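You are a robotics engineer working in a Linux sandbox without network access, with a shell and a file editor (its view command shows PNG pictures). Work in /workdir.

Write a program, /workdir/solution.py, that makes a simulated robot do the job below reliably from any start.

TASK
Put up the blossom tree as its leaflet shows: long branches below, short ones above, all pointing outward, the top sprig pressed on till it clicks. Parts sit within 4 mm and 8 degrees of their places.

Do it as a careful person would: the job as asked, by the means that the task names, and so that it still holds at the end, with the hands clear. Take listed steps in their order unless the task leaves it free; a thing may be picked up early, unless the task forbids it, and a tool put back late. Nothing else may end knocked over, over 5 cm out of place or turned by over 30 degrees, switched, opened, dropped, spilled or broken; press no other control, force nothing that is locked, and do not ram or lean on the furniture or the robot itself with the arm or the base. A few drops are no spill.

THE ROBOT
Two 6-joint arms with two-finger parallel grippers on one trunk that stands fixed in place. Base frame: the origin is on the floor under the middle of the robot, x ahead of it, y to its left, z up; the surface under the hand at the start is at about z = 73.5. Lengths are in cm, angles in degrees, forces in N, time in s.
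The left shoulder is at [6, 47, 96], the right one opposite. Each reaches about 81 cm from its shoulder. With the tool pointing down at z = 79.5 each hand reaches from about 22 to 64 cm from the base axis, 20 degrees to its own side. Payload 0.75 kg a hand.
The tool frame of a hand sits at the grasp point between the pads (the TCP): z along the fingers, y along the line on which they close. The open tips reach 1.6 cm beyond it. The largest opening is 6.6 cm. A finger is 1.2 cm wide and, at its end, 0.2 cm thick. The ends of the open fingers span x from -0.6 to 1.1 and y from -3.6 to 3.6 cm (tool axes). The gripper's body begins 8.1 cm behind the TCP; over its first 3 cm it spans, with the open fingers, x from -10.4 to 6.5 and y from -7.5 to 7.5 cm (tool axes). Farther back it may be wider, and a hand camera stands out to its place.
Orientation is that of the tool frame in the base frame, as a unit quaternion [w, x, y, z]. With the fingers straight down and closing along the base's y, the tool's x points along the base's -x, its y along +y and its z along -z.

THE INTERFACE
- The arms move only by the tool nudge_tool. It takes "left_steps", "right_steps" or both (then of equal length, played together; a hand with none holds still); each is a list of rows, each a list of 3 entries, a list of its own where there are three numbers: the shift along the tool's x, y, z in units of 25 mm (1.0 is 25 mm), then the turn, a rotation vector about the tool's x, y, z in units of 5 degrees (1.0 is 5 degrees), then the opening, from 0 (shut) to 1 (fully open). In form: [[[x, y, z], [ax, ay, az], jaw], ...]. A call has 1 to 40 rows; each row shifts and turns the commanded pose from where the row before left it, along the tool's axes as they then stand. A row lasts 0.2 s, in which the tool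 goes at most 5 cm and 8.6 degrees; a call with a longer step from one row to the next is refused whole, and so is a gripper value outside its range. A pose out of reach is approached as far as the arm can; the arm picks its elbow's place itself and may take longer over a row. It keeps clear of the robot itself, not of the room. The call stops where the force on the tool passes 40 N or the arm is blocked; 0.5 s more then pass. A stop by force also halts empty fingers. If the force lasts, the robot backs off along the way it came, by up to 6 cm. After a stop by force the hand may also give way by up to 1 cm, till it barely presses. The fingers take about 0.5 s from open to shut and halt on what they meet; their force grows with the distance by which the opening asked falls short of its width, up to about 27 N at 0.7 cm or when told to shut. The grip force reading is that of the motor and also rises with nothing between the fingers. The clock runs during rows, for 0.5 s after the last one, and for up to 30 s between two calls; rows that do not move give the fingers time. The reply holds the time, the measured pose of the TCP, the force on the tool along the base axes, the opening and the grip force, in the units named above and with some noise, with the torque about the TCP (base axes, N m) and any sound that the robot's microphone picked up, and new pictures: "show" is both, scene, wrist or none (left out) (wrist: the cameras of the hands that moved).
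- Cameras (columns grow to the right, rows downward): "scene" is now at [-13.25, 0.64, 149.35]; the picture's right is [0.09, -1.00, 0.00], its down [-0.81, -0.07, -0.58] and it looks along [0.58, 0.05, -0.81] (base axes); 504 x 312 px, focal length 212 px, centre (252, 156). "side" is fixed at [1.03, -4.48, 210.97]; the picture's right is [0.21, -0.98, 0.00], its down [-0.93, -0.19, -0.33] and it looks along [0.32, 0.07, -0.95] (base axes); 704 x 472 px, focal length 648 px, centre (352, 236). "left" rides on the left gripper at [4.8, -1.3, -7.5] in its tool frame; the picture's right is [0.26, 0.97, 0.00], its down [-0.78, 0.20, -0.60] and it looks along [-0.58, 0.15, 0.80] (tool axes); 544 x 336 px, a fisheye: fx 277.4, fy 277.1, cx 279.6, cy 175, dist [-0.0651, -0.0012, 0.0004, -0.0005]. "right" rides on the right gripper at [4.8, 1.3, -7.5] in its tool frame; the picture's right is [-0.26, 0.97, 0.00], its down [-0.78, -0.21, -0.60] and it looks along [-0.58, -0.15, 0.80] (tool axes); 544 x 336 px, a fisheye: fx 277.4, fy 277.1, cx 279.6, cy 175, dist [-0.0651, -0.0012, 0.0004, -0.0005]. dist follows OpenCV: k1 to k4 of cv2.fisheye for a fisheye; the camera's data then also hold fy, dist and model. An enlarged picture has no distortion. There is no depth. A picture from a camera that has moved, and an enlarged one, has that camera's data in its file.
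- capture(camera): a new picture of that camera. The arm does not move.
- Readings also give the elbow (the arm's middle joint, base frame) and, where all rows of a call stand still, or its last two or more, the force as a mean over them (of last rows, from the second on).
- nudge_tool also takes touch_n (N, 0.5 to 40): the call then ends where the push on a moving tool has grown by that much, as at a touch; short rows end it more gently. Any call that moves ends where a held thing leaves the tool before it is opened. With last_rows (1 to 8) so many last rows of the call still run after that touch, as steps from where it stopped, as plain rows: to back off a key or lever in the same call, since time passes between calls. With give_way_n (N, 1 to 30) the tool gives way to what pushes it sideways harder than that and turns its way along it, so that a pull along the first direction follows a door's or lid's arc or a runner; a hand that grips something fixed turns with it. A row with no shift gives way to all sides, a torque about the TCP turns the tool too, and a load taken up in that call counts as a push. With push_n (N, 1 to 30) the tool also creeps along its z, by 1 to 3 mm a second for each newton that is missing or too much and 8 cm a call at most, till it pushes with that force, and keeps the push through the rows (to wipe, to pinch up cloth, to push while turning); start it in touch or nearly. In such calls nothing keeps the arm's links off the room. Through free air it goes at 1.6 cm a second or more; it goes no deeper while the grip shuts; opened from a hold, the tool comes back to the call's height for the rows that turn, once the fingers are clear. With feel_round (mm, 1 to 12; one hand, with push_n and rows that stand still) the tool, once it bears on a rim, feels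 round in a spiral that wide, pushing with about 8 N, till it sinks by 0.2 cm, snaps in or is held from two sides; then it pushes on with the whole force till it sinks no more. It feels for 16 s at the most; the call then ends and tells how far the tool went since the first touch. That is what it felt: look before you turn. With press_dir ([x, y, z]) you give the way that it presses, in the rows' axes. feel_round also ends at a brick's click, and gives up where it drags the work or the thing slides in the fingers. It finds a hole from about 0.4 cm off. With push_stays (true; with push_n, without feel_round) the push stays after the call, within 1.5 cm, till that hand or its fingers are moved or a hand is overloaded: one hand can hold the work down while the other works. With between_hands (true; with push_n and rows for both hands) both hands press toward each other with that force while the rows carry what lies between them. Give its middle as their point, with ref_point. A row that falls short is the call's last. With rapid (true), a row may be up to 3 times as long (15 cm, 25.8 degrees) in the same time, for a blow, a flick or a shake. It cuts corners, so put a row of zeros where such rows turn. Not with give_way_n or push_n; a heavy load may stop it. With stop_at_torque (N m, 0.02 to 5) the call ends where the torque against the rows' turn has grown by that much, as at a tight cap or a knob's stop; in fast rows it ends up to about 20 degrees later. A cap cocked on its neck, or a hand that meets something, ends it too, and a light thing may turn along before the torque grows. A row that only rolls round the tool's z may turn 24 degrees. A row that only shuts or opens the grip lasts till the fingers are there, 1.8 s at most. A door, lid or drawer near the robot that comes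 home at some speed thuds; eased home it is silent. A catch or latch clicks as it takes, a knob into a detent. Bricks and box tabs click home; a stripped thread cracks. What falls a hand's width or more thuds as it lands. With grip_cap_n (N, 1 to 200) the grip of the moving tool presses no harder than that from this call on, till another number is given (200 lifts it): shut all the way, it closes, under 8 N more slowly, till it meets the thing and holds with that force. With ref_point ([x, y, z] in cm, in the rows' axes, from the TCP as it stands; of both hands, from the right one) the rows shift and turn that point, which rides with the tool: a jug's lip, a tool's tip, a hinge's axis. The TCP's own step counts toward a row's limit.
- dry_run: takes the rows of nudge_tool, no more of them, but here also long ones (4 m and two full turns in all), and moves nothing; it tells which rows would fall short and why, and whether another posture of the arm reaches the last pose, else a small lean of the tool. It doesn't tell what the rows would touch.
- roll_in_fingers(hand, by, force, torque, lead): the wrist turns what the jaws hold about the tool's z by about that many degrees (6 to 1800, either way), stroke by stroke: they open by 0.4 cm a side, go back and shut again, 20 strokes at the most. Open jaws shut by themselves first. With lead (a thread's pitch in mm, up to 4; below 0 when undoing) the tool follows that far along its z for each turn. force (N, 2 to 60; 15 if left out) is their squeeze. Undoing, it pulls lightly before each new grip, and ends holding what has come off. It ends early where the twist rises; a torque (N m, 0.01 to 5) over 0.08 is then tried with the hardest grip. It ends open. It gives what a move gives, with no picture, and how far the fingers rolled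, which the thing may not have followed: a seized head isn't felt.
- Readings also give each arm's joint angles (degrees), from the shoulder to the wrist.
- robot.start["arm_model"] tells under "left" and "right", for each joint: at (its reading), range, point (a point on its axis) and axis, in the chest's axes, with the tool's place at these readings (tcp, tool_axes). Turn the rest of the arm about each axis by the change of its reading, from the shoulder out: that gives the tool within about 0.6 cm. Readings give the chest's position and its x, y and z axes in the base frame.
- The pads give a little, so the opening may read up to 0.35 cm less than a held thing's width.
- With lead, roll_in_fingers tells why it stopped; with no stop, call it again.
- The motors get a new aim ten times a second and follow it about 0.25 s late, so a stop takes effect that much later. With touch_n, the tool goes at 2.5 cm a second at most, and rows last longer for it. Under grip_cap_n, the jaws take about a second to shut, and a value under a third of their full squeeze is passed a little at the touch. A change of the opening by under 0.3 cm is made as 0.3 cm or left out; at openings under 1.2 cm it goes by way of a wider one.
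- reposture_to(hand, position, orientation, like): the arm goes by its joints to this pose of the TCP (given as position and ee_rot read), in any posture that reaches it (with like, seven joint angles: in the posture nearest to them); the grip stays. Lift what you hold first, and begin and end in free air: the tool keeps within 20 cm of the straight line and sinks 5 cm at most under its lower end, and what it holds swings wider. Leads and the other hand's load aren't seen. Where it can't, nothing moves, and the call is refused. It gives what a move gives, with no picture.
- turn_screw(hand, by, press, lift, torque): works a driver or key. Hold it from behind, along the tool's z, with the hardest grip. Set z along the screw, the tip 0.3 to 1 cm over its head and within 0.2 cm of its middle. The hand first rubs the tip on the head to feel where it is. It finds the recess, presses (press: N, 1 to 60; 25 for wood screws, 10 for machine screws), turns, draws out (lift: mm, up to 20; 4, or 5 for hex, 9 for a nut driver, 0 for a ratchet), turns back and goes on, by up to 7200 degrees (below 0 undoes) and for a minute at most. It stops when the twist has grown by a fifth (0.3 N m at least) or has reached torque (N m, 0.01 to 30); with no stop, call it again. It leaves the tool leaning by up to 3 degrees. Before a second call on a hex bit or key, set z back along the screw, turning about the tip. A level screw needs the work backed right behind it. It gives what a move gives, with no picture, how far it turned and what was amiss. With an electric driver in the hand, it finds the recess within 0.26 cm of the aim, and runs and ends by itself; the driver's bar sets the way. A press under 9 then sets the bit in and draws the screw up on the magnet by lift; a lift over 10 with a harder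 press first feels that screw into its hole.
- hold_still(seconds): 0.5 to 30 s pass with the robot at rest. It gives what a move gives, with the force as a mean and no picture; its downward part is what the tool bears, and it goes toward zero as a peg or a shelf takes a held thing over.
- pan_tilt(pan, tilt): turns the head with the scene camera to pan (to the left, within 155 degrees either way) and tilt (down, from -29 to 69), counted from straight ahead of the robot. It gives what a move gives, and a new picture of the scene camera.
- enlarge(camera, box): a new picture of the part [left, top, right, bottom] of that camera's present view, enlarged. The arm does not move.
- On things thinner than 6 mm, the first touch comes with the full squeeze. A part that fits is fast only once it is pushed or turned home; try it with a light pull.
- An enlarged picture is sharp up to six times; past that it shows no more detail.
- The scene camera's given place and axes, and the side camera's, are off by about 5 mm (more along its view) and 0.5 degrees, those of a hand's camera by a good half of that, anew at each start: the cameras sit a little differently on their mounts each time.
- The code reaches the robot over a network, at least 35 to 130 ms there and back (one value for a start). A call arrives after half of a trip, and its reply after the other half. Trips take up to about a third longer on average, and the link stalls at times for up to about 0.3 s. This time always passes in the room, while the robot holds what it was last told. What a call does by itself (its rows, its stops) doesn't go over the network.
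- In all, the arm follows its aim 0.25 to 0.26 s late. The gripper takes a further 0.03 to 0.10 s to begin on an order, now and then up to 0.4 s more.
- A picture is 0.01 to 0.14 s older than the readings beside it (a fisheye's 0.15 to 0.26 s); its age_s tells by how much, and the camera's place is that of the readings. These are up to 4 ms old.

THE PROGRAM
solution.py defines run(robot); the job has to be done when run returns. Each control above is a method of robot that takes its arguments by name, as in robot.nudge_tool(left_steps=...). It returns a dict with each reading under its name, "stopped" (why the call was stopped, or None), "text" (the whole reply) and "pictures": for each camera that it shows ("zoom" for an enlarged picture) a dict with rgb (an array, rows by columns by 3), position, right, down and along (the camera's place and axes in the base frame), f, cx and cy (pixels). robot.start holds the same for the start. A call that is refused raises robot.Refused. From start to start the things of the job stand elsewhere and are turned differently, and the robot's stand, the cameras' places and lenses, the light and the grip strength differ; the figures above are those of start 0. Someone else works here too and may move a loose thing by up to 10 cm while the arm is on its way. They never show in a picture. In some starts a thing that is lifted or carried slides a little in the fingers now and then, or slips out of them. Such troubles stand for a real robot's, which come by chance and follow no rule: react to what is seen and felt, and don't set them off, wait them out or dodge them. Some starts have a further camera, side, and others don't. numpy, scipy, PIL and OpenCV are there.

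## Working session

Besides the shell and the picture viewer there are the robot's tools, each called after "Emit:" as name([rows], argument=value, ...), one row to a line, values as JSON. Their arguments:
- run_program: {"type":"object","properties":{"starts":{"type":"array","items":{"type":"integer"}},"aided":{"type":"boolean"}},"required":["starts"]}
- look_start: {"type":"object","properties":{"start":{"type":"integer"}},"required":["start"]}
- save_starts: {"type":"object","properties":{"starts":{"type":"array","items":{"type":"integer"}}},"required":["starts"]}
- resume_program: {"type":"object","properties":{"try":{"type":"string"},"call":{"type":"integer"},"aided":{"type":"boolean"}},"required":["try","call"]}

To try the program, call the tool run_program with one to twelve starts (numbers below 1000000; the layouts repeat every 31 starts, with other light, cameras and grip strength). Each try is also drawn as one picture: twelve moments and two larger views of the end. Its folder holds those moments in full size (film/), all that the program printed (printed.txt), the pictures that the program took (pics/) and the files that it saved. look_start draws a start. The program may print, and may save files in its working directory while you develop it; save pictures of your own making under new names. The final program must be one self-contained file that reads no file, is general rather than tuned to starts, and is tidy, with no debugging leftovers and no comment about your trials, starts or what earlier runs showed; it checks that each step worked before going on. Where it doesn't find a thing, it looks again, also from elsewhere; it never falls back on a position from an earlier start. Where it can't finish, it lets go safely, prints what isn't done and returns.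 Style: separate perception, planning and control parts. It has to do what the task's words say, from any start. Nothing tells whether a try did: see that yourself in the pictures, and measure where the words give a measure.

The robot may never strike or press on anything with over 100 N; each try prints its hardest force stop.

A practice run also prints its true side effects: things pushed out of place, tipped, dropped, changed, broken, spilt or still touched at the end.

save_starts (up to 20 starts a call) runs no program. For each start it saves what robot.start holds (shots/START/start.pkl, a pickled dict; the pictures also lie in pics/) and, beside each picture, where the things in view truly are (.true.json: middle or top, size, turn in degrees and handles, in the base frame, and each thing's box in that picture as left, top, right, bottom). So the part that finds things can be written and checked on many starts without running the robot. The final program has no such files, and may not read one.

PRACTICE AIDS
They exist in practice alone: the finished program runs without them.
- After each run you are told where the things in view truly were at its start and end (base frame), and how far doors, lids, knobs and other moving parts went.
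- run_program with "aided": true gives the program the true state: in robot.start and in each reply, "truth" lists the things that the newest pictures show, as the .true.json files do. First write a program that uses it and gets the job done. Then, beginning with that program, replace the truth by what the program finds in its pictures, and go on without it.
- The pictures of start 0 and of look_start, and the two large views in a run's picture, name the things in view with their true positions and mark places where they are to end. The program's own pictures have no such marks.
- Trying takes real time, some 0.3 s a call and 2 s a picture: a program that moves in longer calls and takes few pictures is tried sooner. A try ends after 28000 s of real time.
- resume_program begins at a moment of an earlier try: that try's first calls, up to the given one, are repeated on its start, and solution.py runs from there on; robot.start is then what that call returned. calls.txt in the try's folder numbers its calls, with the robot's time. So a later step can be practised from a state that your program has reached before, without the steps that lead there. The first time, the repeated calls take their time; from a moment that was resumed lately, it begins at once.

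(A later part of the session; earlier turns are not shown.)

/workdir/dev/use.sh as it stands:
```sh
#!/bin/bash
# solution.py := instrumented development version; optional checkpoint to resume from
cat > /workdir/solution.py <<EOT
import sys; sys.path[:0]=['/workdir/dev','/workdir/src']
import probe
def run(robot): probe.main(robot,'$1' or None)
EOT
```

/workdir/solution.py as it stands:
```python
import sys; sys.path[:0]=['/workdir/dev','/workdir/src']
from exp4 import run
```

```bash
cd /workdir && time timeout 560 dev/py dev/p1.py 0 19 2>&1 | tail -60
```

```text
start 19 [ 64.45 -14.46] [85, 67]
  trunk [53.  2.] tilt 99 pick l4 4.8  (3s) > r0 put 0.3 awk 7.3 4s
  sprig [ 48. -18.] tilt 92 pick r0 29.9 aside (7s) lay [ 38. -16.  76.] tilt 75 9s
  slide right site 5 4.8 by [-8.  0.] 20 7.3->2.0 8s
  long [43. 19.] tilt 57 pick l2 6.5  (4s) > r1 put 2.5 5s
  long [36. 19.] tilt 58 pick l1 8.7  (1s) > r3 put 0.3 2s
  long [55. 12.] tilt 5 pick l0 11.9  (1s) > r3 > l1 > r0 put 0.3 2s
  long [64. 13.] tilt 2 pick l3 15.5  (1s) > r0 > l1 > r2 put 1.6 2s
  short [ 37. -28.] tilt 87 pick r2 3.1  (3s) put 1.0 3s
  short [ 59. -33.] tilt 121 pick r2 8.7  (1s) > l1 > r2 put 0.4 2s
  short [ 51. -29.] tilt 127 pick r1 8.8  (1s) > l0 > r2 put 0.5 1s
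  sprig [ 38. -16.] tilt 75 pick r0 2.3  (9s) put 1.0 9s
real	0m46.356s
user	0m46.020s
sys	0m0.244s
```

```bash
cd /workdir && dev/use.sh && cat solution.py && cat src/n_job.py
```

```text
import sys; sys.path[:0]=['/workdir/dev','/workdir/src']
import probe
def run(robot): probe.main(robot,'' or None)
from m_skills import *

MOST_STEPS, MOST_SETBACKS, MOST_SEARCHES = 150, 30, 4
SEARCH_SPOTS = [(0, 0), (2, -19), (2, 19), (-22, -17), (-22, 17), (-22, 0), (-24, -36), (-24, 36), (0, -38), (0, 38)]


class Impasse(Exception):
    """The job can't be finished."""


class Job(Skills):
    """Keeps the picture of the room up to date, and builds the tree in the leaflet's order."""

    def __init__(self, robot):
        super().__init__(robot)
        self.uncalibrated, self.searches = list(HANDS), 0

    def nearer_hand(self, point):
        """The free hand that is best placed to look at a point."""
        return min((hand for hand in HANDS if not self.room.load(hand)), key=lambda hand: norm(point - SHOULDER[hand]))

    def stand_clear(self):
        """Take both hands out of the scene camera's view; one with a load waits over an open spot."""
        room = self.room
        if load := room.held():
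            self.squeeze(load)
            load.sure = False
            if self.emptied(load.hand):
                room.forget(load)
        hands = sorted(HANDS, key=lambda hand: bool(room.load(hand)))
        for hand in hands:
            self.retreat(hand)
        for hand in sorted(hands, key=lambda hand: (bool(room.load(hand)), -self.reach(hand).gap(room.posture(hand), 8.0))):
            if room.load(hand):
                self.go(hand, self.planner.waiting_place(room.load(hand)))
            else:
                self.park(hand)

    def update(self, views):
        """Find, in a far view, what isn't known."""
        room, eyes = self.room, self.eyes
        for body, find in ((room.pot, eyes.find_pot), (room.trunk, eyes.find_trunk)):
            if not room.known(body):
                find(views)
        room.book()
        eyes.find_parts(views)

    def survey(self):
        """Look over the whole table with the scene camera, and check what is known against it."""
        room, eyes = self.room, self.eyes
        eyes.turn_head(*RANDOM.uniform(-4, 4, 2) * ("scene" in eyes.lenses))
        views = [eyes.panorama()]
        eyes.find_board(views[0])
        if not room.known(room.board):
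            raise Setback("the board can't be made out")
        for body in (room.pot, room.trunk):
            if room.known(body) and not (body.hand or eyes.track(views, {body: 2 * STANDING}) or eyes.presence(views, body) > -1):
                room.forget(body)
        self.update(views)
        if room.known(room.trunk):
            eyes.check_tree(views)

    def calibrate(self):
        """Learn the arms' offsets from views of the trunk and the pot."""
        room = self.room
        targets = [body for body in (room.trunk, room.trunk, room.trunk, room.pot, room.trunk) if room.known(body)]
        for hand in self.uncalibrated[:] if targets else ():
            used, seen = [], 0
            while seen < 5 and len(used) < 9 and self.face(hand, self.marks(body := targets[len(used) % len(targets)]), used, distance=(22, 30)):
                seen += self.eyes.track(self.picture([hand], body), {body: 0.2 * STANDING})
            if seen < 3:
                raise Setback(f"the {hand} hand's camera has seen too little")
            self.uncalibrated.remove(hand)
            self.park(hand)

    def inspect(self, body):
        """Take two close views of a loose thing, or of the place where it was."""
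        room, centre, marks, used, views = self.room, self.room.middle(body), self.marks(body), [], []
        nearer = self.nearer_hand(centre)
        for hand in (nearer, nearer, OTHER[nearer], OTHER[nearer]):
            if len(views) < 2 and self.face(hand, marks, used, distance=(17, 24)):
                views += self.shoot([hand], centre, 11 if body is room.trunk else 9)
        if body is room.trunk and views:
            if not self.eyes.track(views, {body: spread(0.3, 3)}):
                self.eyes.find_trunk(views)
            body.sure = room.known(body)
        elif len(views) == 2:
            self.eyes.find_parts(views, centre)
        room.book()

    def take_stock(self):
        """Look closely at each loose thing that isn't known for sure; it takes both hands, free and calibrated."""
        room, visited = self.room, []
        while not self.uncalibrated and not room.held():
            bodies = room.loose() + [room.trunk] * (room.known(room.trunk) and not room.planted)
            doubtful = [body for body in bodies if not body.sure and sum(norm(spot - room.middle(body)) < 4 for spot in visited) < 3]
            if not doubtful:
                return
            body = min(doubtful, key=lambda body: room.middle(body)[1])
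            visited.append(room.middle(body))
            self.inspect(body)

    def search(self, kinds):
        """Go over the table with the hands' cameras till these kinds of things are all there."""
        room = self.room
        if self.searches == MOST_SEARCHES:
            raise Impasse("not found: " + ", ".join(model.name for model in kinds))
        self.searches += 1
        for x, y in SEARCH_SPOTS:
            centre = apply(room.place(room.board), [x, y, 2])
            hand = self.nearer_hand(centre)
            if self.face(hand, centre + circle(8, 0, 6), [], distance=(32, 42), rise=(50, 89)) and (views := self.shoot([hand], centre, 17)):
                self.update(views)
                self.take_stock()
            if not kinds & room.missing():
                return
        for part in room.loose():
            part.sure = False

    def deliver(self, body):
        """Bring a held part a step nearer to its place; one that has no way there is laid down."""
        room, planner = self.room, self.planner
        body.failures += 1
        if body.model is not room.due() or body.failures > 4:
            return self.lay_down(body)
        if not body.sure:
            self.measure(body)
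        seats = planner.seats(body.model)
        cost, seat, q = (np.inf, None, None) if body.grasp.rough else planner.best_put(body, seats)
        if cost > HAND_OVER:
            takes = planner.takes(body, planner.outlook(body.model, seats, [body]))
            for k in np.argsort(takes)[:6]:
                grasp = grasps_for(body.model).each[k]
                if takes[k] + 0.5 < min(cost, 2 * DETOUR) and (meeting := planner.meeting(body, grasp)):
                    return self.hand_over(body, grasp, *meeting)
        return self.insert(body, seat, q) if np.isfinite(cost) else self.lay_down(body)

    def advance(self):
        """Take the next step."""
        room = self.room
        self.calibrate()
        self.take_stock()
        missing, lodged = room.missing(), [body for body in [room.trunk] + room.parts if body.sure and room.lodging(body)]
        if missing & {POT, TRUNK}:
            self.search(missing & {POT, TRUNK})
        elif room.held():
            self.deliver(room.held())
        elif lodged:
            self.push_in(self.planner.firm_pick(lodged[0]))
        elif room.due() in missing or missing and not self.searches:
            self.search(missing)
        elif room.due():
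            self.take_next()

    def take_next(self):
        room, planner = self.room, self.planner
        pick, aside = planner.next_pick()
        if not pick.body:
            raise Setback(f"no {room.due().name} can be got at")
        if aside and pick.body is room.trunk:
            planner.slides_left -= 1
            return self.slide_tree(pick, planner.slide)
        self.pick_up(pick)
        if aside:
            self.lay_down(pick.body)

    def work(self):
        """Go on until a fresh look shows the tree standing; after a setback, stand clear and look again."""
        room, setbacks, fresh = self.room, 0, False
        for _ in range(MOST_STEPS):
            try:
                if not (fresh and room.due()):
                    if room.known(room.board):
                        self.stand_clear()
                    self.survey()
                    fresh = True
                    if not room.due():
                        return
                self.advance()
            except Setback as setback:
                print(f"Setback: {setback}.")
                setbacks, fresh = setbacks + 1, False
                if setbacks == MOST_SETBACKS:
                    break
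        raise Impasse("too many attempts")

    def give_up(self):
        """Lay down what is held, take the hands away, and tell what isn't done."""
        room = self.room
        for hand in HANDS if room.known(room.board) else ():
            with suppress(Setback):
                if room.load(hand):
                    self.lay_down(room.load(hand))
                self.retreat(hand)
                self.park(hand)
        undone = ["trunk"] * (not room.planted) + [model.name for index, (model, _) in enumerate(PLACES) if index not in room.mounted]
        print("Not mounted:", ", ".join(undone))


def run(robot):
    job = Job(robot)
    try:
        job.swing_aside()
        job.work()
        print("The tree stands, and the sprig has clicked on.")
    except (Impasse, Setback) as reason:
        print(f"Giving up: {reason}.")
        job.give_up()
```

```bash
cd /workdir && cat src/m_skills.py
```

```text
from l_plan import *

PARKED = {hand: inverse(hand, frame([30, 46 * SIDE[hand], 110], [0.2, 0, -1], [-1, 0, 0]))[0] for hand in HANDS}
IN_HAND, SLID = spread(0.1, 1.5), spread([0.6, 0.6, 0.05], [0.3, 0.3, 3])
PRESS_FORCES = (5, 9, 13, 17, 21, 25, 29)


class Moves:
    """Moves the arms through the room, and the hands' cameras to where they see."""

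    def __init__(self, robot):
        self.robot, self.room = Link(robot), Room()
        self.arms = {hand: Arm(self.robot, self.room, hand) for hand in HANDS}
        self.eyes, self.planner = Eyes(self.robot, self.room), Planner(self.room)

    def reach(self, hand, opening=0.0):
        room, load, bounds = self.room, self.room.load(hand), None
        span, A = room.belief.span(("joints", hand)), np.zeros((6, len(room.belief.cov)))
        A[:, span] = jacobian(hand, room.posture(hand), room.tool(hand)[:3, 3])
        margin = np.clip(2 * room.belief.doubt(A)[0] - 1.5, 0, 3)
        if load:
            middle, edge = apply(room.belief.value[load], [load.model.shape.middle]), room.place(room.board)[0, 3] - BOARD_HALF[0]
            load, bounds = carry(room.belief.value[load], load.model.shape.balls), lambda T: apply(T, middle)[..., 0, 0] - edge + SAFE_GAP
        return Reach(hand, room.obstacles(hand), max(opening, room.openings[hand]), load, bounds, margin)

    def in_the_way(self, hand, postures):
        """Whether the other arm stands too near to these postures."""
        room, load = self.room, self.room.load(hand)
        load = load and carry(room.belief.value[load], load.model.shape.balls)
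        return Reach(hand, room.limbs([OTHER[hand]]), FULL_OPENING, load).gap(np.array(postures), 5.0).min() < 3

    def route(self, hand, q, opening=0.0):
        arm = self.arms[hand]
        if arm.adrift:
            arm.anchor()
        return self.reach(hand, opening).route(arm.q, q)

    def run(self, hand, path, rest=1):
        """Follow a route; an arm that stalls on the way, as it may with a straight wrist, sets out anew."""
        arm, loaded, goal = self.arms[hand], self.room.load(hand), path[-1]
        for _ in range(3):
            arm.follow(path, 0.7 if loaded else 1.0, rest, corners=True)
            self.room.belief.loosen(("joints", hand), np.full(6, np.radians(0.05) * min(travel(path[0], goal) / 30, 1)))
            if self.emptied(hand):
                raise Setback(f"the {loaded.model.name} has slipped out of the {hand} hand")
            if apart(arm.tool, forward(hand, goal))[0] < 2 and np.abs(arm.q - goal).max() < 0.3:
                return
            arm.adrift = True
            if abs(arm.q[4]) > 0.1 or not (path := self.route(hand, goal, arm.asked)):
                break
        raise Setback(f"the {hand} arm did not get where it was sent")

    def emptied(self, hand):
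        return self.room.load(hand) and self.room.openings[hand] < 0.25

    def go(self, hand, q, opening=0.0, also=()):
        """Bring an arm to a posture; the other one is parked first if it stands in the way of it, or of the postures to come."""
        idle = not self.room.load(OTHER[hand])
        path = None if idle and self.in_the_way(hand, [q, *also]) else self.route(hand, q, opening)
        if path is None and idle:
            self.park(OTHER[hand])
            path = self.route(hand, q, opening)
        if path is None:
            raise Setback(f"the {hand} arm finds no free way")
        self.run(hand, path)

    def park(self, hand):
        if travel(self.arms[hand].q, PARKED[hand]) > 5:
            path = self.route(hand, PARKED[hand])
            if path is None:
                raise Setback(f"the {hand} arm finds no way back")
            self.run(hand, path)

    def swing_aside(self):
        """Raise both hands from where they start, and swing them out of the view."""
        for hand, arm in self.arms.items():
            arm.anchor()
            raised = nearest_posture(hand, shift(z=max(0, 108 - arm.tool[2, 3])) @ arm.tool, arm.q)
            arm.follow([arm.q, raised, PARKED[hand]], corners=True)

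    def retreat(self, hand):
        """Take a hand straight out of a tight spot: upward with a load, else the way its fingers point."""
        arm, load = self.arms[hand], self.room.load(hand)
        if not load and arm.asked == 0:
            arm.grip(self.room.openings[hand] + PLAY)
        reach = self.reach(hand)
        if reach.gap(arm.q) < 0.8:
            goals = [shift(z=LIFT) @ arm.tool, shift(z=LIFT / 2) @ arm.tool @ shift(z=-BACK / 2), arm.tool @ shift(z=-BACK)]
            paths = [line(hand, arm.q, goal) for goal in goals]
            gains = [reach.gap(path[1:]).mean() - 9 * (not in_range(path[-1], 2)) for path in paths] + np.eye(3)[0 if load else 2] * 0.3
            if gains.max() > reach.gap(arm.q):
                arm.follow(paths[gains.argmax()], free=False)

    def face(self, hand, points, used, **options):
        """Bring a hand's camera to where it sees the points from a new side, which is added to those used."""
        room, arm = self.room, self.arms[hand]
        reach = self.reach(hand, FULL_OPENING)
        for q in reach.viewpoints(arm.q, points, room.obstacles(hand), used, **options):
            path = self.route(hand, q, FULL_OPENING)
            if path:
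                arm.asked = FULL_OPENING if reach.gap(arm.q) > 1 else arm.asked
                self.run(hand, path, rest=2)
                used.append(unit(self.eyes.eye(hand)[:3, 3] - points.mean(0)))
                return True
        return False

    def marks(self, body):
        return apply(self.room.place(body), LANDMARKS[body.model.name])

    def shoot(self, cameras, centre, radius):
        return [view for camera in cameras for view in self.eyes.shoot(camera, centre, radius)]

    def picture(self, cameras, body):
        shape = body.model.shape
        return self.shoot(cameras, self.room.middle(body), 0.5 * (shape.high - shape.low).max() + 2.5)


class Skills(Moves):
    """Picks parts up, passes them from hand to hand, lays them down, and sets them in."""

    def fetch(self, hand, body, grasp, q, gently=False):
        """Go to a posture a little way off a thing, come up to it under the camera's eye, and shut the fingers on it."""
        room, arm, pads = self.room, self.arms[hand], apply(inv(grasp.tool), grasp.point)
        arm.asked = grasp.width + PLAY
        self.go(hand, q, arm.asked, [nearest_posture(hand, room.place(body) @ grasp.tool, q)])
        views = self.picture([hand] + [body.hand] * bool(body.hand), body)
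        if not self.eyes.track(views, {body: spread(0.2, 1.5)}) and max(self.eyes.presence(views, body, paint) for paint in (None, "bloom")) < 0.5:
            raise Setback(f"the {body.model.name} is not where it was")
        goal = room.place(body) @ grasp.tool
        far, angle = apart(arm.tool, goal @ shift(z=-BACK), pads)
        if far > 1.5 or angle > 12:
            raise Setback(f"the {body.model.name} has moved")
        arm.slide(goal @ shift(z=-2.4))
        arm.settle(goal @ shift(z=-2.4), -goal[:3, 2], pads, 0.2)
        arm.slide(goal, free=False, slack=0.8)
        held = arm.grip(0, LIGHT_GRIP if grasp.rough or gently else FULL_GRIP)
        if not (0.4 < held if grasp.rough else 0.45 * grasp.width < held < grasp.width + (0.25 if gently else 0.6)):
            self.let_go(hand, grasp)
            raise Setback(f"the fingers missed the {body.model.name}")
        if not body.hand:
            room.belief.value[body] = pose(p=-arm.tool[:3, 1] * apply(inv(arm.tool) @ room.place(body), grasp.point)[1]) @ room.place(body)
        room.belief.hand_to(body, hand, room.joints)
        room.belief.loosen(body, spread(0.3, 8) if grasp.rough else spread(0.15, 4), grasp.point)
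        body.grasp, body.failures = grasp, 0

    def let_go(self, hand, grasp):
        arm = self.arms[hand]
        if body := self.room.load(hand):
            self.room.belief.hand_to(body, None, self.room.joints)
        arm.grip(grasp.width + PLAY)
        arm.slide(arm.tool @ shift(z=-BACK), 1.0, free=False, slack=2.0)

    def squeeze(self, body):
        self.arms[body.hand].grip(0, LIGHT_GRIP if body.grasp.rough else FULL_GRIP)

    def draw_out(self, body):
        """Ease a lightly held peg out of its hole; held off its axis it would wedge, so then it is rocked on the way."""
        room, hand, name = self.room, body.hand, body.model.name
        arm, start, axis = self.arms[hand], room.place(body), unit(np.cross(UP, body.grasp.point)) * (norm(body.grasp.point[:2]) > 0.5)
        sway = 0.25 * norm(axis) * unit((arm.tool[:3, 3] - SHOULDER[hand]) * [1, 1, 0])
        try:
            for heights in np.linspace(0, DEPTH[name] + 1.4, 121 if axis.any() else 11)[1:].reshape(5, -1):
                phases = 2 * np.pi * np.linspace(0, 1, len(heights) + 1)[1:]
                rocked = [moved(np.eye(4), np.r_[height * UP, axis * np.radians(2 + 3 * np.sin(2 * phase))], TIPS[name] + UP)
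                          for height, phase in zip(heights, phases)]
                tools = [pose(p=sway * np.sin(3 * phase)) @ start @ T @ inv(room.belief.value[body]) for T, phase in zip(rocked, phases)]
                arm.glide(along(hand, arm.q, tools), tools[-1], 1.3, free=False)
            self.squeeze(body)
            self.measure(body)
            if room.plugged(body):
                raise Setback(f"the {name} sticks in its hole")
        except Setback:
            if room.plugged(body):
                arm.relax()
                body.sure = False
                self.let_go(hand, body.grasp)
            raise

    def pick_up(self, pick):
        arm, body, plugged = self.arms[pick.hand], pick.body, self.room.plugged(pick.body)
        self.planner.misses.append(self.room.middle(body))
        body.sure = False
        self.fetch(pick.hand, body, pick.grasp, pick.posture, gently=plugged)
        if plugged:
            self.draw_out(body)
        else:
            arm.slide(shift(z=LIFT) @ arm.tool, 0.8, rest=2, free=False, slack=1.5)
            self.measure(body)
        self.planner.misses.pop()

    def measure(self, body):
        """Learn how a part lies in the hand: with that hand's camera, and with the other's if that is not enough."""
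        hand, used = body.hand, []
        for attempt in range(4):
            if self.emptied(hand):
                break
            helped = attempt > 0 and self.face(OTHER[hand], self.marks(body), used, rise=(0, 80))
            if attempt > 0 and not helped:
                self.go(hand, self.planner.waiting_place(body))
            body.sure = self.eyes.track(self.picture([OTHER[hand]] * helped + [hand, "scene"], body), {body: IN_HAND})
            if body.sure:
                return
        raise Setback(f"the {body.model.name} can't be made out in the hand")

    def hand_over(self, body, grasp, offered, poised):
        giver, taker, given = body.hand, OTHER[body.hand], body.grasp
        self.go(giver, offered)
        self.fetch(taker, body, grasp, nearest_posture(taker, self.room.place(body) @ grasp.tool @ shift(z=-BACK), poised))
        body.sure = False
        self.let_go(giver, given)
        if not self.eyes.track(self.picture([giver, taker, "scene"], body), {body: 2 * IN_HAND}):
            self.measure(body)
        body.sure = True

    def lay_down(self, body):
        room, hand = self.room, body.hand
        self.go(hand, self.planner.resting_place(body))
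        self.eyes.track(self.picture([hand, "scene"], body), {body: IN_HAND})
        arm, fingers = self.arms[hand], carry(room.tool(hand), gripper(body.grasp.width + PLAY).balls)
        drop = min(room.floor_gap(body.model, room.place(body)[None])[0], (fingers[:, 2] - fingers[:, 3]).min() - BOARD_TOP)
        arm.slide(shift(z=-drop) @ arm.tool, free=False, slack=LIFT)
        body.sure = False
        self.let_go(hand, body.grasp)

    def slide_tree(self, pick, move):
        """Slide the pot over the board, holding it by the trunk; the soft arm trails, and is led on by as much."""
        room, arm = self.room, self.arms[pick.hand]
        seat, height = inv(room.place(room.pot)) @ room.place(room.trunk), room.place(room.pot)[2, 3]
        self.fetch(pick.hand, room.trunk, pick.grasp, pick.posture)
        try:
            goal = move @ arm.tool
            arm.slide(goal, 0.4, free=False, slack=3.5)
            arm.slide(pose(p=(goal - arm.tool)[:3, 3] * [0.8, 0.8, 0]) @ goal, 0.4, free=False, slack=4.5)
        finally:
            arm.relax()
            self.let_go(pick.hand, pick.grasp)
            pot = room.place(room.trunk) @ inv(seat)
            room.belief.put(room.pot, upright([[*pot[:2, 3], height, yaw_of(pot)]])[0], SLID)
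            room.belief.tie(room.trunk, room.pot, seat, STANDING)
        if not self.eyes.track(self.picture([pick.hand, "scene"], room.trunk), dict.fromkeys([room.trunk, room.pot], STANDING)):
            raise Setback("the tree is not where it was slid to")

    def over(self, body, seat, height):
        """The tool pose that holds a part at that height over its seat."""
        return self.room.place(self.room.host(body.model)) @ seat @ shift(z=height) @ inv(self.room.belief.value[body])

    def offset(self, body, seat):
        """Where a part's tip is, from where it will be once the part is seated."""
        tip = TIPS[body.model.name]
        return apply(inv(self.room.place(self.room.host(body.model)) @ seat) @ self.room.place(body), tip) - tip

    def mouth(self, body, seat):
        return apply(self.room.place(self.room.host(body.model)) @ seat, TIPS[body.model.name]) + DEPTH[body.model.name] * UP

    def compare(self, body, seat):
        """Look at a part and its seat together, with all cameras; True if both were seen."""
        views = self.shoot([*HANDS, "scene"], self.mouth(body, seat) + UP, 10 if body.model is TRUNK else 6.5)
        if body.hand is None:
            return self.eyes.track_in_seat(views, body, seat)
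        return self.eyes.track(views, {body: IN_HAND, self.room.host(body.model): STANDING})

    def attend(self, watcher, body, seat):
        """Move a hand's camera about until a part and its seat are seen together."""
        mouth = self.mouth(body, seat)
        points, used = mouth + np.outer([-0.8, 0.2, 1.2, 2.2, 3.2][body.model is TRUNK:], UP), [unit(self.eyes.eye(OTHER[watcher])[:3, 3] - mouth)]
        for _ in range(3):
            self.face(watcher, points, used, distance=(14, 22), rise=(10, 50))
            if self.compare(body, seat):
                return
        raise Setback(f"the {body.model.name} and its seat can't be made out together")

    def enter(self, body, seat):
        """From over its seat, lower a part's tip into the mouth; True if it went in."""
        arm, depth = self.arms[body.hand], DEPTH[body.model.name]
        high = self.over(body, seat, depth + 0.7)
        far, angle = apart(arm.tool, high)
        if far > 2.5 or angle > 12:
            raise Setback(f"the {body.model.name} or its seat has moved")
        arm.slide(high, 0.4, slack=2.0)
        if not self.compare(body, seat):
            self.attend(OTHER[body.hand], body, seat)
        low = self.over(body, seat, depth + 0.3)
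        arm.slide(low, 0.4, slack=2.0)
        arm.settle(low, UP, apply(self.room.belief.value[body], TIPS[body.model.name]), 0.07)
        arm.slide(self.over(body, seat, depth - 0.7), 0.3, rest=2, free=False, slack=2.0)
        self.compare(body, seat)
        offset = self.offset(body, seat)
        return offset[2] < depth - 0.3 and norm(offset[:2]) < 0.35

    def push_home(self, body, seat):
        for height in (-0.15, -0.4, -0.7):
            self.arms[body.hand].slide(self.over(body, seat, height), 0.3, rest=2, free=False, slack=3.0)
            if self.offset(body, seat)[2] < 0.2:
                return
            self.compare(body, seat)

    def press(self, body, seat):
        """Press the sprig down, harder step by step and keeping it straight, till it clicks."""
        arm, goal, lean = self.arms[body.hand], self.over(body, seat, 0), np.zeros(6)
        tip = self.room.place(body)[:3, 3]
        for force in PRESS_FORCES:
            sunk = -self.offset(body, seat)[2]
            if "snap" in self.robot.sounds or sunk > 0.7:
                break
            straight = nearest_posture(body.hand, shift(z=-sunk) @ goal, arm.q)
            lean += 0.7 * (straight - arm.q)
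            arm.follow([arm.q, straight + lean], rest=3, free=False, force=(tip, -force * UP))
        arm.follow([arm.q, nearest_posture(body.hand, shift(z=self.offset(body, seat)[2]) @ goal, arm.q)], rest=2, free=False)

    def fix(self, body, seat):
        """Bring a part that has entered its seat home, let go of it, and see that it sits."""
        room, hand = self.room, body.hand
        try:
            self.push_home(body, seat)
            if body.model is SPRIG:
                self.press(body, seat)
        finally:
            body.sure, room.clicked = False, body.model is SPRIG and "snap" in self.robot.sounds
            self.let_go(hand, body.grasp)
        if not self.compare(body, seat):
            self.attend(OTHER[hand], body, seat)
        body.sure = True
        room.book()
        if room.lodging(body):
            raise Setback(f"the {body.model.name} is not home yet")

    def push_in(self, pick):
        """Grip a part that stands out of its seat, and bring it home."""
        seat = self.room.lodging(pick.body).seat
        pick.body.sure = False
        self.fetch(pick.hand, pick.body, pick.grasp, pick.posture)
        self.fix(pick.body, seat)

    def insert(self, body, seat, q):
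        """Set a part into its seat, while the other hand's camera looks on."""
        self.go(body.hand, q, also=[nearest_posture(body.hand, self.over(body, seat, 0), q)])
        self.attend(OTHER[body.hand], body, seat)
        self.robot.sounds = ""
        if not any(self.enter(body, seat) for _ in range(4)):
            raise Setback(f"the {body.model.name} does not go in")
        self.fix(body, seat)
```

Emit:
run_program(starts=[2,3,5,8])

```text
start 2: the program ran to its end; ended at 1164 s after 657 calls; force stops 1, the hardest at 61 N; side effects: none; picture: runs/025_start2/film.png
truly, at the start (base frame, cm): blue glazed pot middle [53.9, 2.0, 77.1], turned -90.0 degrees; tree trunk middle [40.3, -4.2, 82.7], turned -148.0 degrees; long branch middle [32.2, 27.3, 75.5], turned 105.0 degrees; long branch middle [42.2, 25.7, 75.4], turned -69.0 degrees; long branch middle [52.9, 22.0, 78.8], turned 90.0 degrees; long branch middle [63.6, 26.9, 75.5], turned 89.0 degrees; short branch middle [38.2, -17.9, 76.4], turned 77.0 degrees; short branch middle [60.5, -26.1, 75.9], turned -84.0 degrees; short branch middle [48.6, -10.3, 76.4], turned -117.0 degrees; top sprig middle [43.7, -20.7, 75.5], turned -12.0 degrees; blossom tree work board middle [59.9, 2.0, 75.4], turned -90.0 degrees
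truly, at the end (base frame, cm): blue glazed pot middle [51.2, -0.7, 77.1], turned -119.0 degrees; tree trunk middle [51.2, -0.6, 85.0], turned -119.0 degrees; long branch middle [61.3, 2.2, 86.4], turned 16.0 degrees; long branch middle [41.2, -3.5, 86.6], turned -164.0 degrees; long branch middle [48.4, 9.4, 87.4], turned 106.0 degrees; long branch middle [54.1, -10.7, 87.2], turned -74.0 degrees; short branch middle [57.1, -1.9, 92.3], turned -9.0 degrees; short branch middle [47.5, 4.0, 91.9], turned 131.0 degrees; short branch middle [48.1, -5.8, 91.5], turned -119.0 degrees; top sprig middle [51.0, -0.5, 95.8], turned 149.0 degrees
truly, parts that move: red gift box right front ear turns from 90 (shut) to 0 (open) degrees: -0 at the start, -0 to -0 on the way, -0 at the end; red gift box left front ear turns from 90 (shut) to 0 (open) degrees: -0 at the start, -0 to -0 on the way, -0 at the end; red gift box front wall turns from 90 (shut) to 0 (open) degrees: 0 at the start, 0 to 0 on the way, 0 at the end
Setback: the left arm stopped: stopped in row 13 (left hand): the force on the tool passed its limit at 61 N (the readings are from after the stop); the commanded pose is now the measured one.
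Setback: the trunk has moved.
Setback: the right hand was held up on its way.
DONE
off 0.00/0.0 0.00/0.0 0.00/0.0 0.00/0.0 0.00/0.0 0.00/0.0 0.00/0.0 0.00/0.0 cpu 241 wall 1362

start 3: the program ran to its end; ended at 1147 s after 711 calls; force stops 0; side effects: none; picture: runs/025_start3/film.png
truly, at the start (base frame, cm): blue glazed pot middle [47.0, 2.4, 77.1], turned -12.0 degrees; tree trunk middle [33.6, 4.0, 82.9], turned -92.0 degrees; long branch middle [37.7, 19.9, 77.1], turned 96.0 degrees; long branch middle [41.5, 23.6, 78.8], turned 88.0 degrees; long branch middle [50.7, 23.3, 78.8], turned 88.0 degrees; long branch middle [55.8, 21.2, 77.1], turned -99.0 degrees; short branch middle [43.6, -27.8, 75.5], turned -137.0 degrees; short branch middle [62.0, -7.1, 76.4], turned -3.0 degrees; short branch middle [44.2, -19.3, 76.4], turned 2.0 degrees; top sprig middle [31.0, -6.0, 75.5], turned 63.0 degrees; blossom tree work board middle [57.1, 3.1, 75.4], turned -92.0 degrees
truly, at the end (base frame, cm): blue glazed pot middle [47.0, 2.4, 77.1], turned -12.0 degrees; tree trunk middle [47.0, 2.4, 85.0], turned 168.0 degrees; long branch middle [52.7, -6.3, 86.4], turned -57.0 degrees; long branch middle [41.3, 11.1, 86.6], turned 123.0 degrees; long branch middle [55.7, 8.1, 87.4], turned 33.0 degrees; long branch middle [38.3, -3.3, 87.2], turned -147.0 degrees; short branch middle [47.6, -3.6, 92.3], turned -82.0 degrees; short branch middle [41.2, 3.9, 91.5], turned 168.0 degrees; short branch middle [50.4, 7.3, 91.9], turned 58.0 degrees; top sprig middle [47.0, 2.6, 95.9], turned 85.0 degrees
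Setback: the fingers missed the long.
Setback: the right arm did not get where it was sent.
Setback: the left hand was held up on its way.
Setback: the left hand was held up on its way.
Setback: the left arm can't reach that far.
Giving up not found: sprig
Not mounted: sprig
off 0.00/0.0 0.00/0.0 0.00/0.0 0.00/0.0 0.00/0.0 0.00/0.0 0.00/0.0 cpu 152 wall 1347

start 5: the program ran to its end; ended at 947 s after 539 calls; force stops 0; side effects: none; picture: runs/025_start5/film.png
truly, at the start (base frame, cm): blue glazed pot middle [54.2, -8.7, 77.1], turned -89.0 degrees; tree trunk middle [34.9, -16.2, 82.7], turned 148.0 degrees; long branch middle [34.3, 10.8, 78.8], turned 91.0 degrees; long branch middle [44.3, 8.3, 76.5], turned 87.0 degrees; long branch middle [53.9, 16.9, 75.4], turned -100.0 degrees; long branch middle [61.9, 11.3, 78.8], turned 91.0 degrees; short branch middle [61.2, -29.9, 76.4], turned -6.0 degrees; short branch middle [42.3, -27.5, 75.9], turned -157.0 degrees; short branch middle [40.8, -39.1, 75.9], turned -108.0 degrees; top sprig middle [45.6, -11.6, 75.5], turned -23.0 degrees; blossom tree work board middle [60.2, -8.6, 75.4], turned -89.0 degrees
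truly, at the end (base frame, cm): blue glazed pot middle [54.2, -8.7, 77.1], turned -89.0 degrees; tree trunk middle [54.2, -8.7, 85.0], turned -88.0 degrees; long branch middle [46.6, -1.6, 87.4], turned 137.0 degrees; long branch middle [61.8, -15.9, 87.2], turned -43.0 degrees; long branch middle [47.1, -16.3, 86.6], turned -133.0 degrees; long branch middle [61.4, -1.1, 86.4], turned 47.0 degrees; short branch middle [54.2, -14.7, 91.5], turned -88.0 degrees; short branch middle [48.6, -6.6, 91.9], turned 162.0 degrees; short branch middle [59.8, -6.7, 92.3], turned 22.0 degrees; top sprig middle [54.2, -8.4, 95.8], turned 80.0 degrees
truly, parts that move: red gift box right front ear turns from 90 (shut) to 0 (open) degrees: -0 at the start, -0 to -0 on the way, -0 at the end; red gift box front wall turns from 90 (shut) to 0 (open) degrees: 0 at the start, 0 to 0 on the way, 0 at the end; red gift box left front ear turns from 90 (shut) to 0 (open) degrees: -0 at the start, -0 to -0 on the way, -0 at the end
DONE
off 0.00/0.0 0.00/0.0 0.00/0.0 0.00/0.0 0.00/0.0 0.00/0.0 0.00/0.0 0.00/0.0 cpu 120 wall 1123

start 8: the program ran to its end; ended at 1335 s after 826 calls; force stops 0; side effects: none; picture: runs/025_start8/film.png
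truly, at the start (base frame, cm): blue glazed pot middle [48.8, 1.6, 77.1], turned 136.0 degrees; tree trunk middle [34.2, 1.2, 82.9], turned -88.0 degrees; long branch middle [31.6, 21.1, 78.8], turned 92.0 degrees; long branch middle [40.8, 21.3, 78.8], turned 92.0 degrees; long branch middle [50.0, 21.6, 78.8], turned 92.0 degrees; long branch middle [64.8, 7.7, 76.0], turned -111.0 degrees; short branch middle [35.6, -18.7, 76.4], turned 13.0 degrees; short branch middle [34.6, -24.4, 75.5], turned 133.0 degrees; short branch middle [46.4, -14.7, 76.2], turned 143.0 degrees; top sprig middle [59.4, -18.4, 75.5], turned 12.0 degrees; blossom tree work board middle [57.7, 1.9, 75.4], turned -88.0 degrees
truly, at the end (base frame, cm): blue glazed pot middle [48.8, 1.6, 77.1], turned 136.0 degrees; tree trunk middle [48.8, 1.6, 85.0], turned -134.0 degrees; long branch middle [48.9, -8.8, 87.2], turned -89.0 degrees; long branch middle [48.6, 12.1, 87.4], turned 91.0 degrees; long branch middle [38.4, 1.5, 86.6], turned -179.0 degrees; long branch middle [59.2, 1.8, 86.4], turned 1.0 degrees; short branch middle [44.5, -2.5, 91.5], turned -134.0 degrees; short branch middle [46.4, 7.1, 91.9], turned 116.0 degrees; short branch middle [54.2, -1.0, 92.3], turned -24.0 degrees; top sprig middle [48.7, 1.9, 95.8], turned 111.0 degrees
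Setback: the left arm stopped: stopped in row 7 (left hand): the held thing left the tool; the commanded pose is now the measured one.
Setback: the left arm can't reach that far.
Setback: the sprig and its seat can't be made out together.
Setback: the sprig is not home yet.
Setback: the sprig has moved.
Giving up not found: sprig
Not mounted: sprig
off 0.00/0.0 0.00/0.0 0.00/0.0 0.00/0.0 0.00/0.0 0.00/0.0 0.00/0.0 cpu 183 wall 1515
```

```bash
cd /workdir && for s in 2 3 5 8; do echo == $s; grep -nE "SETBACK|pick_up|draw_out|hand_over|insert|lay_down|slide_tree|push_in|heard|search" runs/025_start$s/log.txt | cut -c1-150; done
```

```text
== 2
36:[62 143s]  SETBACK the left arm stopped: stopped in row 13 (left hand): the force on the tool passed its limit at 61 N (the readings are from after
63:[103 229s] pick_up trunk right site0 cost 1.5
65:[105 240s]  SETBACK the trunk has moved
87:[137 301s] pick_up trunk right site0 cost 3.0
99:[146 319s] insert trunk  [ 36  43  74 120  22  53]
117:[174 357s] pick_up short right site2 cost 24.5
124:[184 396s] lay_down short
129:[194 413s] slide_tree trunk right site5 cost 4.6 
134:[201 454s]  slide slide_tree [-0.38 -0.61  0.11] 1.1d F [11.5, 9.0, -5.1]
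135:[202 455s]  slide slide_tree [-0.41 -1.01  0.1 ] 1.3d F [12.3, 7.3, -4.3]
139:[207 459s] pick_up long left site2 cost 1.6
149:[215 475s] insert long  [  42   55   41    1   46 -101]
164:[240 509s] slide_tree trunk right site5 cost 4.6 
171:[247 535s]  slide slide_tree [ 0.15 -2.98 -0.04] 3.3d F [-10.2, -18.8, 6.5]
173:[248 539s]  SETBACK the right hand was held up on its way
174:[248 539s]  slide slide_tree [-0.15 -4.78  0.13] 4.9d F [-9.2, -21.8, 5.9]
185:[264 555s] slide_tree trunk right site5 cost 4.8 
190:[271 586s]  slide slide_tree [-0.41 -0.21  0.21] 0.4d F [10.3, 10.5, -5.1]
192:[272 588s]  slide slide_tree [-0.59 -0.41  0.31] 0.5d F [12.0, 12.2, -3.5]
196:[277 592s] pick_up long left site2 cost 1.7
207:[285 604s] insert long  [  42   58   33   33   77 -127]
238:[322 650s] pick_up long left site2 cost 2.7
244:[328 663s]  draw_out long
251:[336 692s] insert long  [ 48  43  56 -13  64 -27]
266:[360 718s] pick_up long left site2 cost 11.4
277:[368 731s] hand_over long site1 [  29   46   63   93   40 -140] [ 28  46  85 137  64  14]
287:[381 749s] hand_over long site0 [ 34  32  58  26  81 122] [ 38  37  66  65  52 102]
298:[395 775s] hand_over long site3 [ 38  41  68  65  47 -73] [ 43  25  71   2  59 122]
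307:[407 794s] insert long  [ 43  36  69 -21  50 122]
322:[431 820s] pick_up short right site1 cost 4.6
333:[440 836s] hand_over short site0 [ 22  31 122 118  71 123] [  68   42   55  -24   51 -127]
343:[454 860s] insert short  [ 53  53  37 -33  59  52]
368:[489 898s] pick_up short right site2 cost 8.6
379:[499 916s] hand_over short site1 [  26   32   61   30   79 -143] [ 67  39  64 -78  40 108]
390:[511 934s] hand_over short site2 [49 46 58 47 37 67] [  20    9  121   83   44 -147]
399:[524 953s] insert short  [42 42 53 25 56 90]
415:[549 988s] pick_up short right site2 cost 9.0
426:[558 1002s] hand_over short site1 [  47   25   76   -1   69 -142] [ 63  32 112  11 -54 -56]
436:[571 1026s] hand_over short site0 [ 37  23 110 -57 -51 -55] [  27   46   65   82   85 -115]
445:[584 1046s] insert short  [ 42  53  28   5  86 162]
465:[610 1087s] pick_up sprig right site0 cost 2.8
476:[620 1115s] insert sprig  [  38   34   69 -149  -40  -45]
487:[642 1146s]   !! nudge_tool None heard: snap
== 3
37:[71 137s] pick_up trunk right site0 cost 0.3
42:[76 156s]  draw_out trunk
49:[84 164s] insert trunk  [ 61  46  49 -41  63  67]
64:[108 195s] pick_up short right site1 cost 24.4
71:[118 213s] lay_down short
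77:[128 232s] pick_up long left site0 cost 1.0
82:[133 252s]  draw_out long
89:[141 259s] insert long  [ 45  34  72   3  59 -13]
104:[161 279s] pick_up long left site1 cost 3.7
115:[169 292s] hand_over long site2 [ 52  38  75  44  38 123] [ 17  42  99  86  87 138]
125:[182 320s] insert long  [51 41 57  4 71 17]
141:[208 356s] pick_up long left site2 cost 2.9
146:[215 374s]  SETBACK the fingers missed the long
160:[231 393s] pick_up long left site1 cost 4.5
171:[239 413s] hand_over long site2 [  66   35   87 -130   29  -63] [ 13  28  93  71  87 119]
180:[252 438s] insert long  [42 44 55  8 57 91]
195:[276 471s] pick_up long left site2 cost 4.4
200:[281 484s]  draw_out long
208:[289 513s] insert long  [34 48 46 23 70 57]
223:[313 541s] pick_up short right site1 cost 4.2
234:[321 554s] hand_over short site0 [ 20  45  88 113  94  42] [  39   35   74   82   42 -100]
244:[333 575s] insert short  [ 42  43  50  22  65 134]
259:[357 604s] pick_up short right site1 cost 4.5
270:[365 615s] hand_over short site0 [  65   25   90  132  -30 -120] [ 33  27  76  48  75 154]
281:[380 645s] insert short  [  52   42   48  -10   80 -138]
297:[406 690s] pick_up short right site1 cost 4.8
308:[415 704s] hand_over short site2 [  24   45   78   80   94 -116] [  53   25   74   25   46 -113]
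311:[418 715s]  SETBACK reposture_to was refused: it found no way there; nothing moved
312:[419 722s]  SETBACK the right arm did not get where it was sent
329:[436 741s] hand_over short site2 [ 54  31  68  40  29 -83] [ 28 -12 117  53  43 -27]
338:[449 762s] insert short  [ 48  36  60 -16  64 -83]
354:[470 789s] pick_up sprig right site0 cost 6.6
365:[479 813s] hand_over sprig site0 [68 50 63 -4 21 17] [ 18  32 102  54  81 143]
369:[486 832s]  SETBACK the left hand was held up on its way
386:[505 850s] hand_over sprig site0 [  72   48   81 -131   61   49] [ 25  22 136 131  79   8]
396:[519 879s] hand_over sprig site0 [ 13  31 100  67  95 123] [  72   48   84 -155   50  139]
407:[533 911s] hand_over sprig site0 [  74   45   75 -130   38  134] [  8  18 121  81  86 -54]
410:[540 933s]  SETBACK the left hand was held up on its way
428:[558 952s] hand_over sprig site0 [62 49 48 29 34 13] [  4  24 131  94  91 -11]
437:[571 977s] insert sprig  [ 37  51  33  32  87 -68]
453:[596 1012s]   !! nudge_tool None heard: snap
455:[598 1014s]   !! nudge_tool None heard: pop
457:[598 1014s]   SETBACK the left arm can't reach that far
469:[613 1023s] search ['sprig']
483:[637 1055s] search ['sprig']
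495:[657 1074s] search ['sprig']
509:[681 1106s] search ['sprig']
525:[709 1142s] search ['sprig']
== 5
38:[70 172s] search ['short']
44:[76 186s] pick_up trunk right site0 cost 0.4
54:[84 205s] insert trunk  [ 31  41  53  23  66 -51]
69:[108 237s] pick_up sprig right site0 cost 31.1
77:[117 254s] lay_down sprig
83:[127 271s] pick_up long left site2 cost 2.9
94:[135 291s] insert long  [ 56  59  39 -14  31 113]
110:[160 329s] pick_up long right site2 cost 3.5
116:[166 352s]  draw_out long
123:[174 381s] insert long  [ 43  39  63   4  55 -94]
138:[198 409s] pick_up long left site2 cost 4.9
143:[204 422s]  draw_out long
150:[212 451s] insert long  [39 56 46 34 31 53]
166:[237 486s] pick_up long left site2 cost 12.7
177:[246 500s] hand_over long site1 [22 47 77 81 84 22] [39 36 70 56 49 46]
187:[258 519s] hand_over long site0 [ 69  49  79  65 -42  39] [ 15  49 112 110  94 119]
198:[273 543s] hand_over long site3 [ 34  41  66  16  94 139] [ 69  41  78 105 -25  32]
208:[286 570s] insert long  [ 20  39  92 118  41 -53]
223:[308 599s] pick_up short right site1 cost 5.6
234:[316 612s] hand_over short site2 [ 21  37  83  90  73 -85] [ 70  42  64 -72  53 -49]
244:[329 635s] insert short  [ 38  55  52 101  30 -31]
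260:[354 668s] pick_up short right site2 cost 8.5
271:[363 681s] hand_over short site1 [48 30 83 24 51 75] [ 41  20 118 113  39 -82]
282:[376 701s] hand_over short site2 [ 40  37 126 147  73  19] [ 52  24  96  33  25 113]
291:[388 717s] insert short  [ 47  44  49 -37  80 136]
307:[413 757s] pick_up short right site2 cost 10.0
318:[421 772s] hand_over short site1 [ 31  10 125  58  31  41] [ 71  38  90  40 -25 143]
328:[434 792s] hand_over short site2 [ 52  44 104 -27 -47 -21] [ 45  19 100  19  46 -69]
337:[447 816s] insert short  [34 39 55 24 71 57]
352:[467 842s] pick_up sprig right site0 cost 2.5
362:[475 863s] insert sprig  [  50   39   60  -43   63 -106]
388:[524 928s]   !! nudge_tool None heard: snap
== 8
36:[68 141s] search ['long']
49:[88 185s] pick_up trunk right site0 cost 0.3
54:[93 202s]  draw_out trunk
61:[101 208s] insert trunk  [ 56  33  91  55 -28 -45]
79:[124 238s] pick_up long left site0 cost 1.8
84:[131 261s]  draw_out long
92:[139 268s] insert long  [  59   40   65  -29   62 -108]
108:[165 308s] pick_up long left site0 cost 1.5
113:[171 324s]  draw_out long
121:[179 331s] insert long  [ 39  43  55  12  73 -51]
122:[180 334s]  !! nudge_tool stopped in row 7 (left hand): the held thing left the tool; the commanded pose is now the measured one heard: thud
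123:[180 334s]  SETBACK the left arm stopped: stopped in row 7 (left hand): the held thing left the tool; the commanded pose is now the measured one
139:[199 353s] pick_up long left site0 cost 1.6
144:[205 369s]  draw_out long
152:[213 376s] insert long  [ 35  36  71  29  57 114]
167:[237 402s] pick_up long left site2 cost 3.3
178:[245 415s] insert long  [ 60  57  34 -33  68 -22]
197:[271 453s] pick_up long left site3 cost 11.7
202:[277 468s]  slide pick_up [ 0.21 -0.41  0.1 ] 0.7d F [4.5, -2.1, -3.8]
209:[279 468s] hand_over long site1 [  76   39   87 -109   45 -112] [ 32  24  75  38  95 104]
219:[292 492s] hand_over long site3 [ 37  34  80  91  69 129] [  78   33  113 -116   88  132]
228:[305 513s] insert long  [  38   51   47   15   53 -152]
243:[330 550s] pick_up short right site2 cost 2.7
256:[343 572s] insert short  [ 50  42  54  10  48 118]
272:[368 607s] pick_up short right site1 cost 3.7
283:[377 624s] hand_over short site0 [ 61  47  52   9  40 125] [ 13  12 118  71  69 -51]
293:[391 652s] insert short  [  50   44   48  -15   62 -149]
309:[417 689s] pick_up short right site1 cost 5.5
320:[426 704s] hand_over short site2 [  18   35   97   73   85 -107] [  48   41   60   55   52 -125]
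330:[439 725s] hand_over short site1 [  48   44   63  104   53 -141] [ 10  24  90  72  99 -62]
340:[451 738s] hand_over short site2 [ 20  30 100 120  69 132] [  40   35   75   94   35 -102]
349:[465 760s] insert short  [ 48  51  30   8  84 101]
353:[470 771s]   SETBACK the left arm can't reach that far
372:[488 794s] hand_over short site1 [ 43  29 116 144  67  -7] [ 56  11  95  -8  36 139]
382:[501 814s] hand_over short site2 [ 53  28 106   7 -27 143] [  35   15  108   87   37 -153]
393:[515 838s] hand_over short site1 [ 43  31 128 131  59 -51] [ 45  27 114 100  48  68]
403:[528 859s] hand_over short site2 [ 52  28 102 110  40  34] [ 42  -4 144 135  35 106]
413:[542 892s] insert short  [ 48  51  30   9  84 101]
432:[571 929s] pick_up sprig right site0 cost 8.7
443:[581 955s] hand_over sprig site0 [  36   28   90   29   65 -121] [  76   41   89 -109   40   33]
453:[595 989s] hand_over sprig site0 [50 40 68 55 44 18] [ 25  43 125 126 104   1]
464:[609 1017s] hand_over sprig site0 [ 34  22 131 140  72 -77] [49 28 83 66 37 86]
474:[623 1046s] insert sprig  [ 39  48  38  25  79 -61]
484:[637 1073s]  SETBACK the sprig and its seat can't be made out together
499:[653 1096s] insert sprig  [ 44  41  50  10  67 -19]
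537:[696 1150s]   SETBACK the sprig is not home yet
548:[709 1164s] push_in sprig left site0 cost 0.3
549:[710 1169s]  !! nudge_tool None heard: snap
551:[711 1169s]  SETBACK the sprig has moved
562:[723 1176s] search ['sprig']
578:[751 1215s] search ['sprig']
595:[780 1257s] search ['sprig']
619:[824 1328s] search ['sprig']
```

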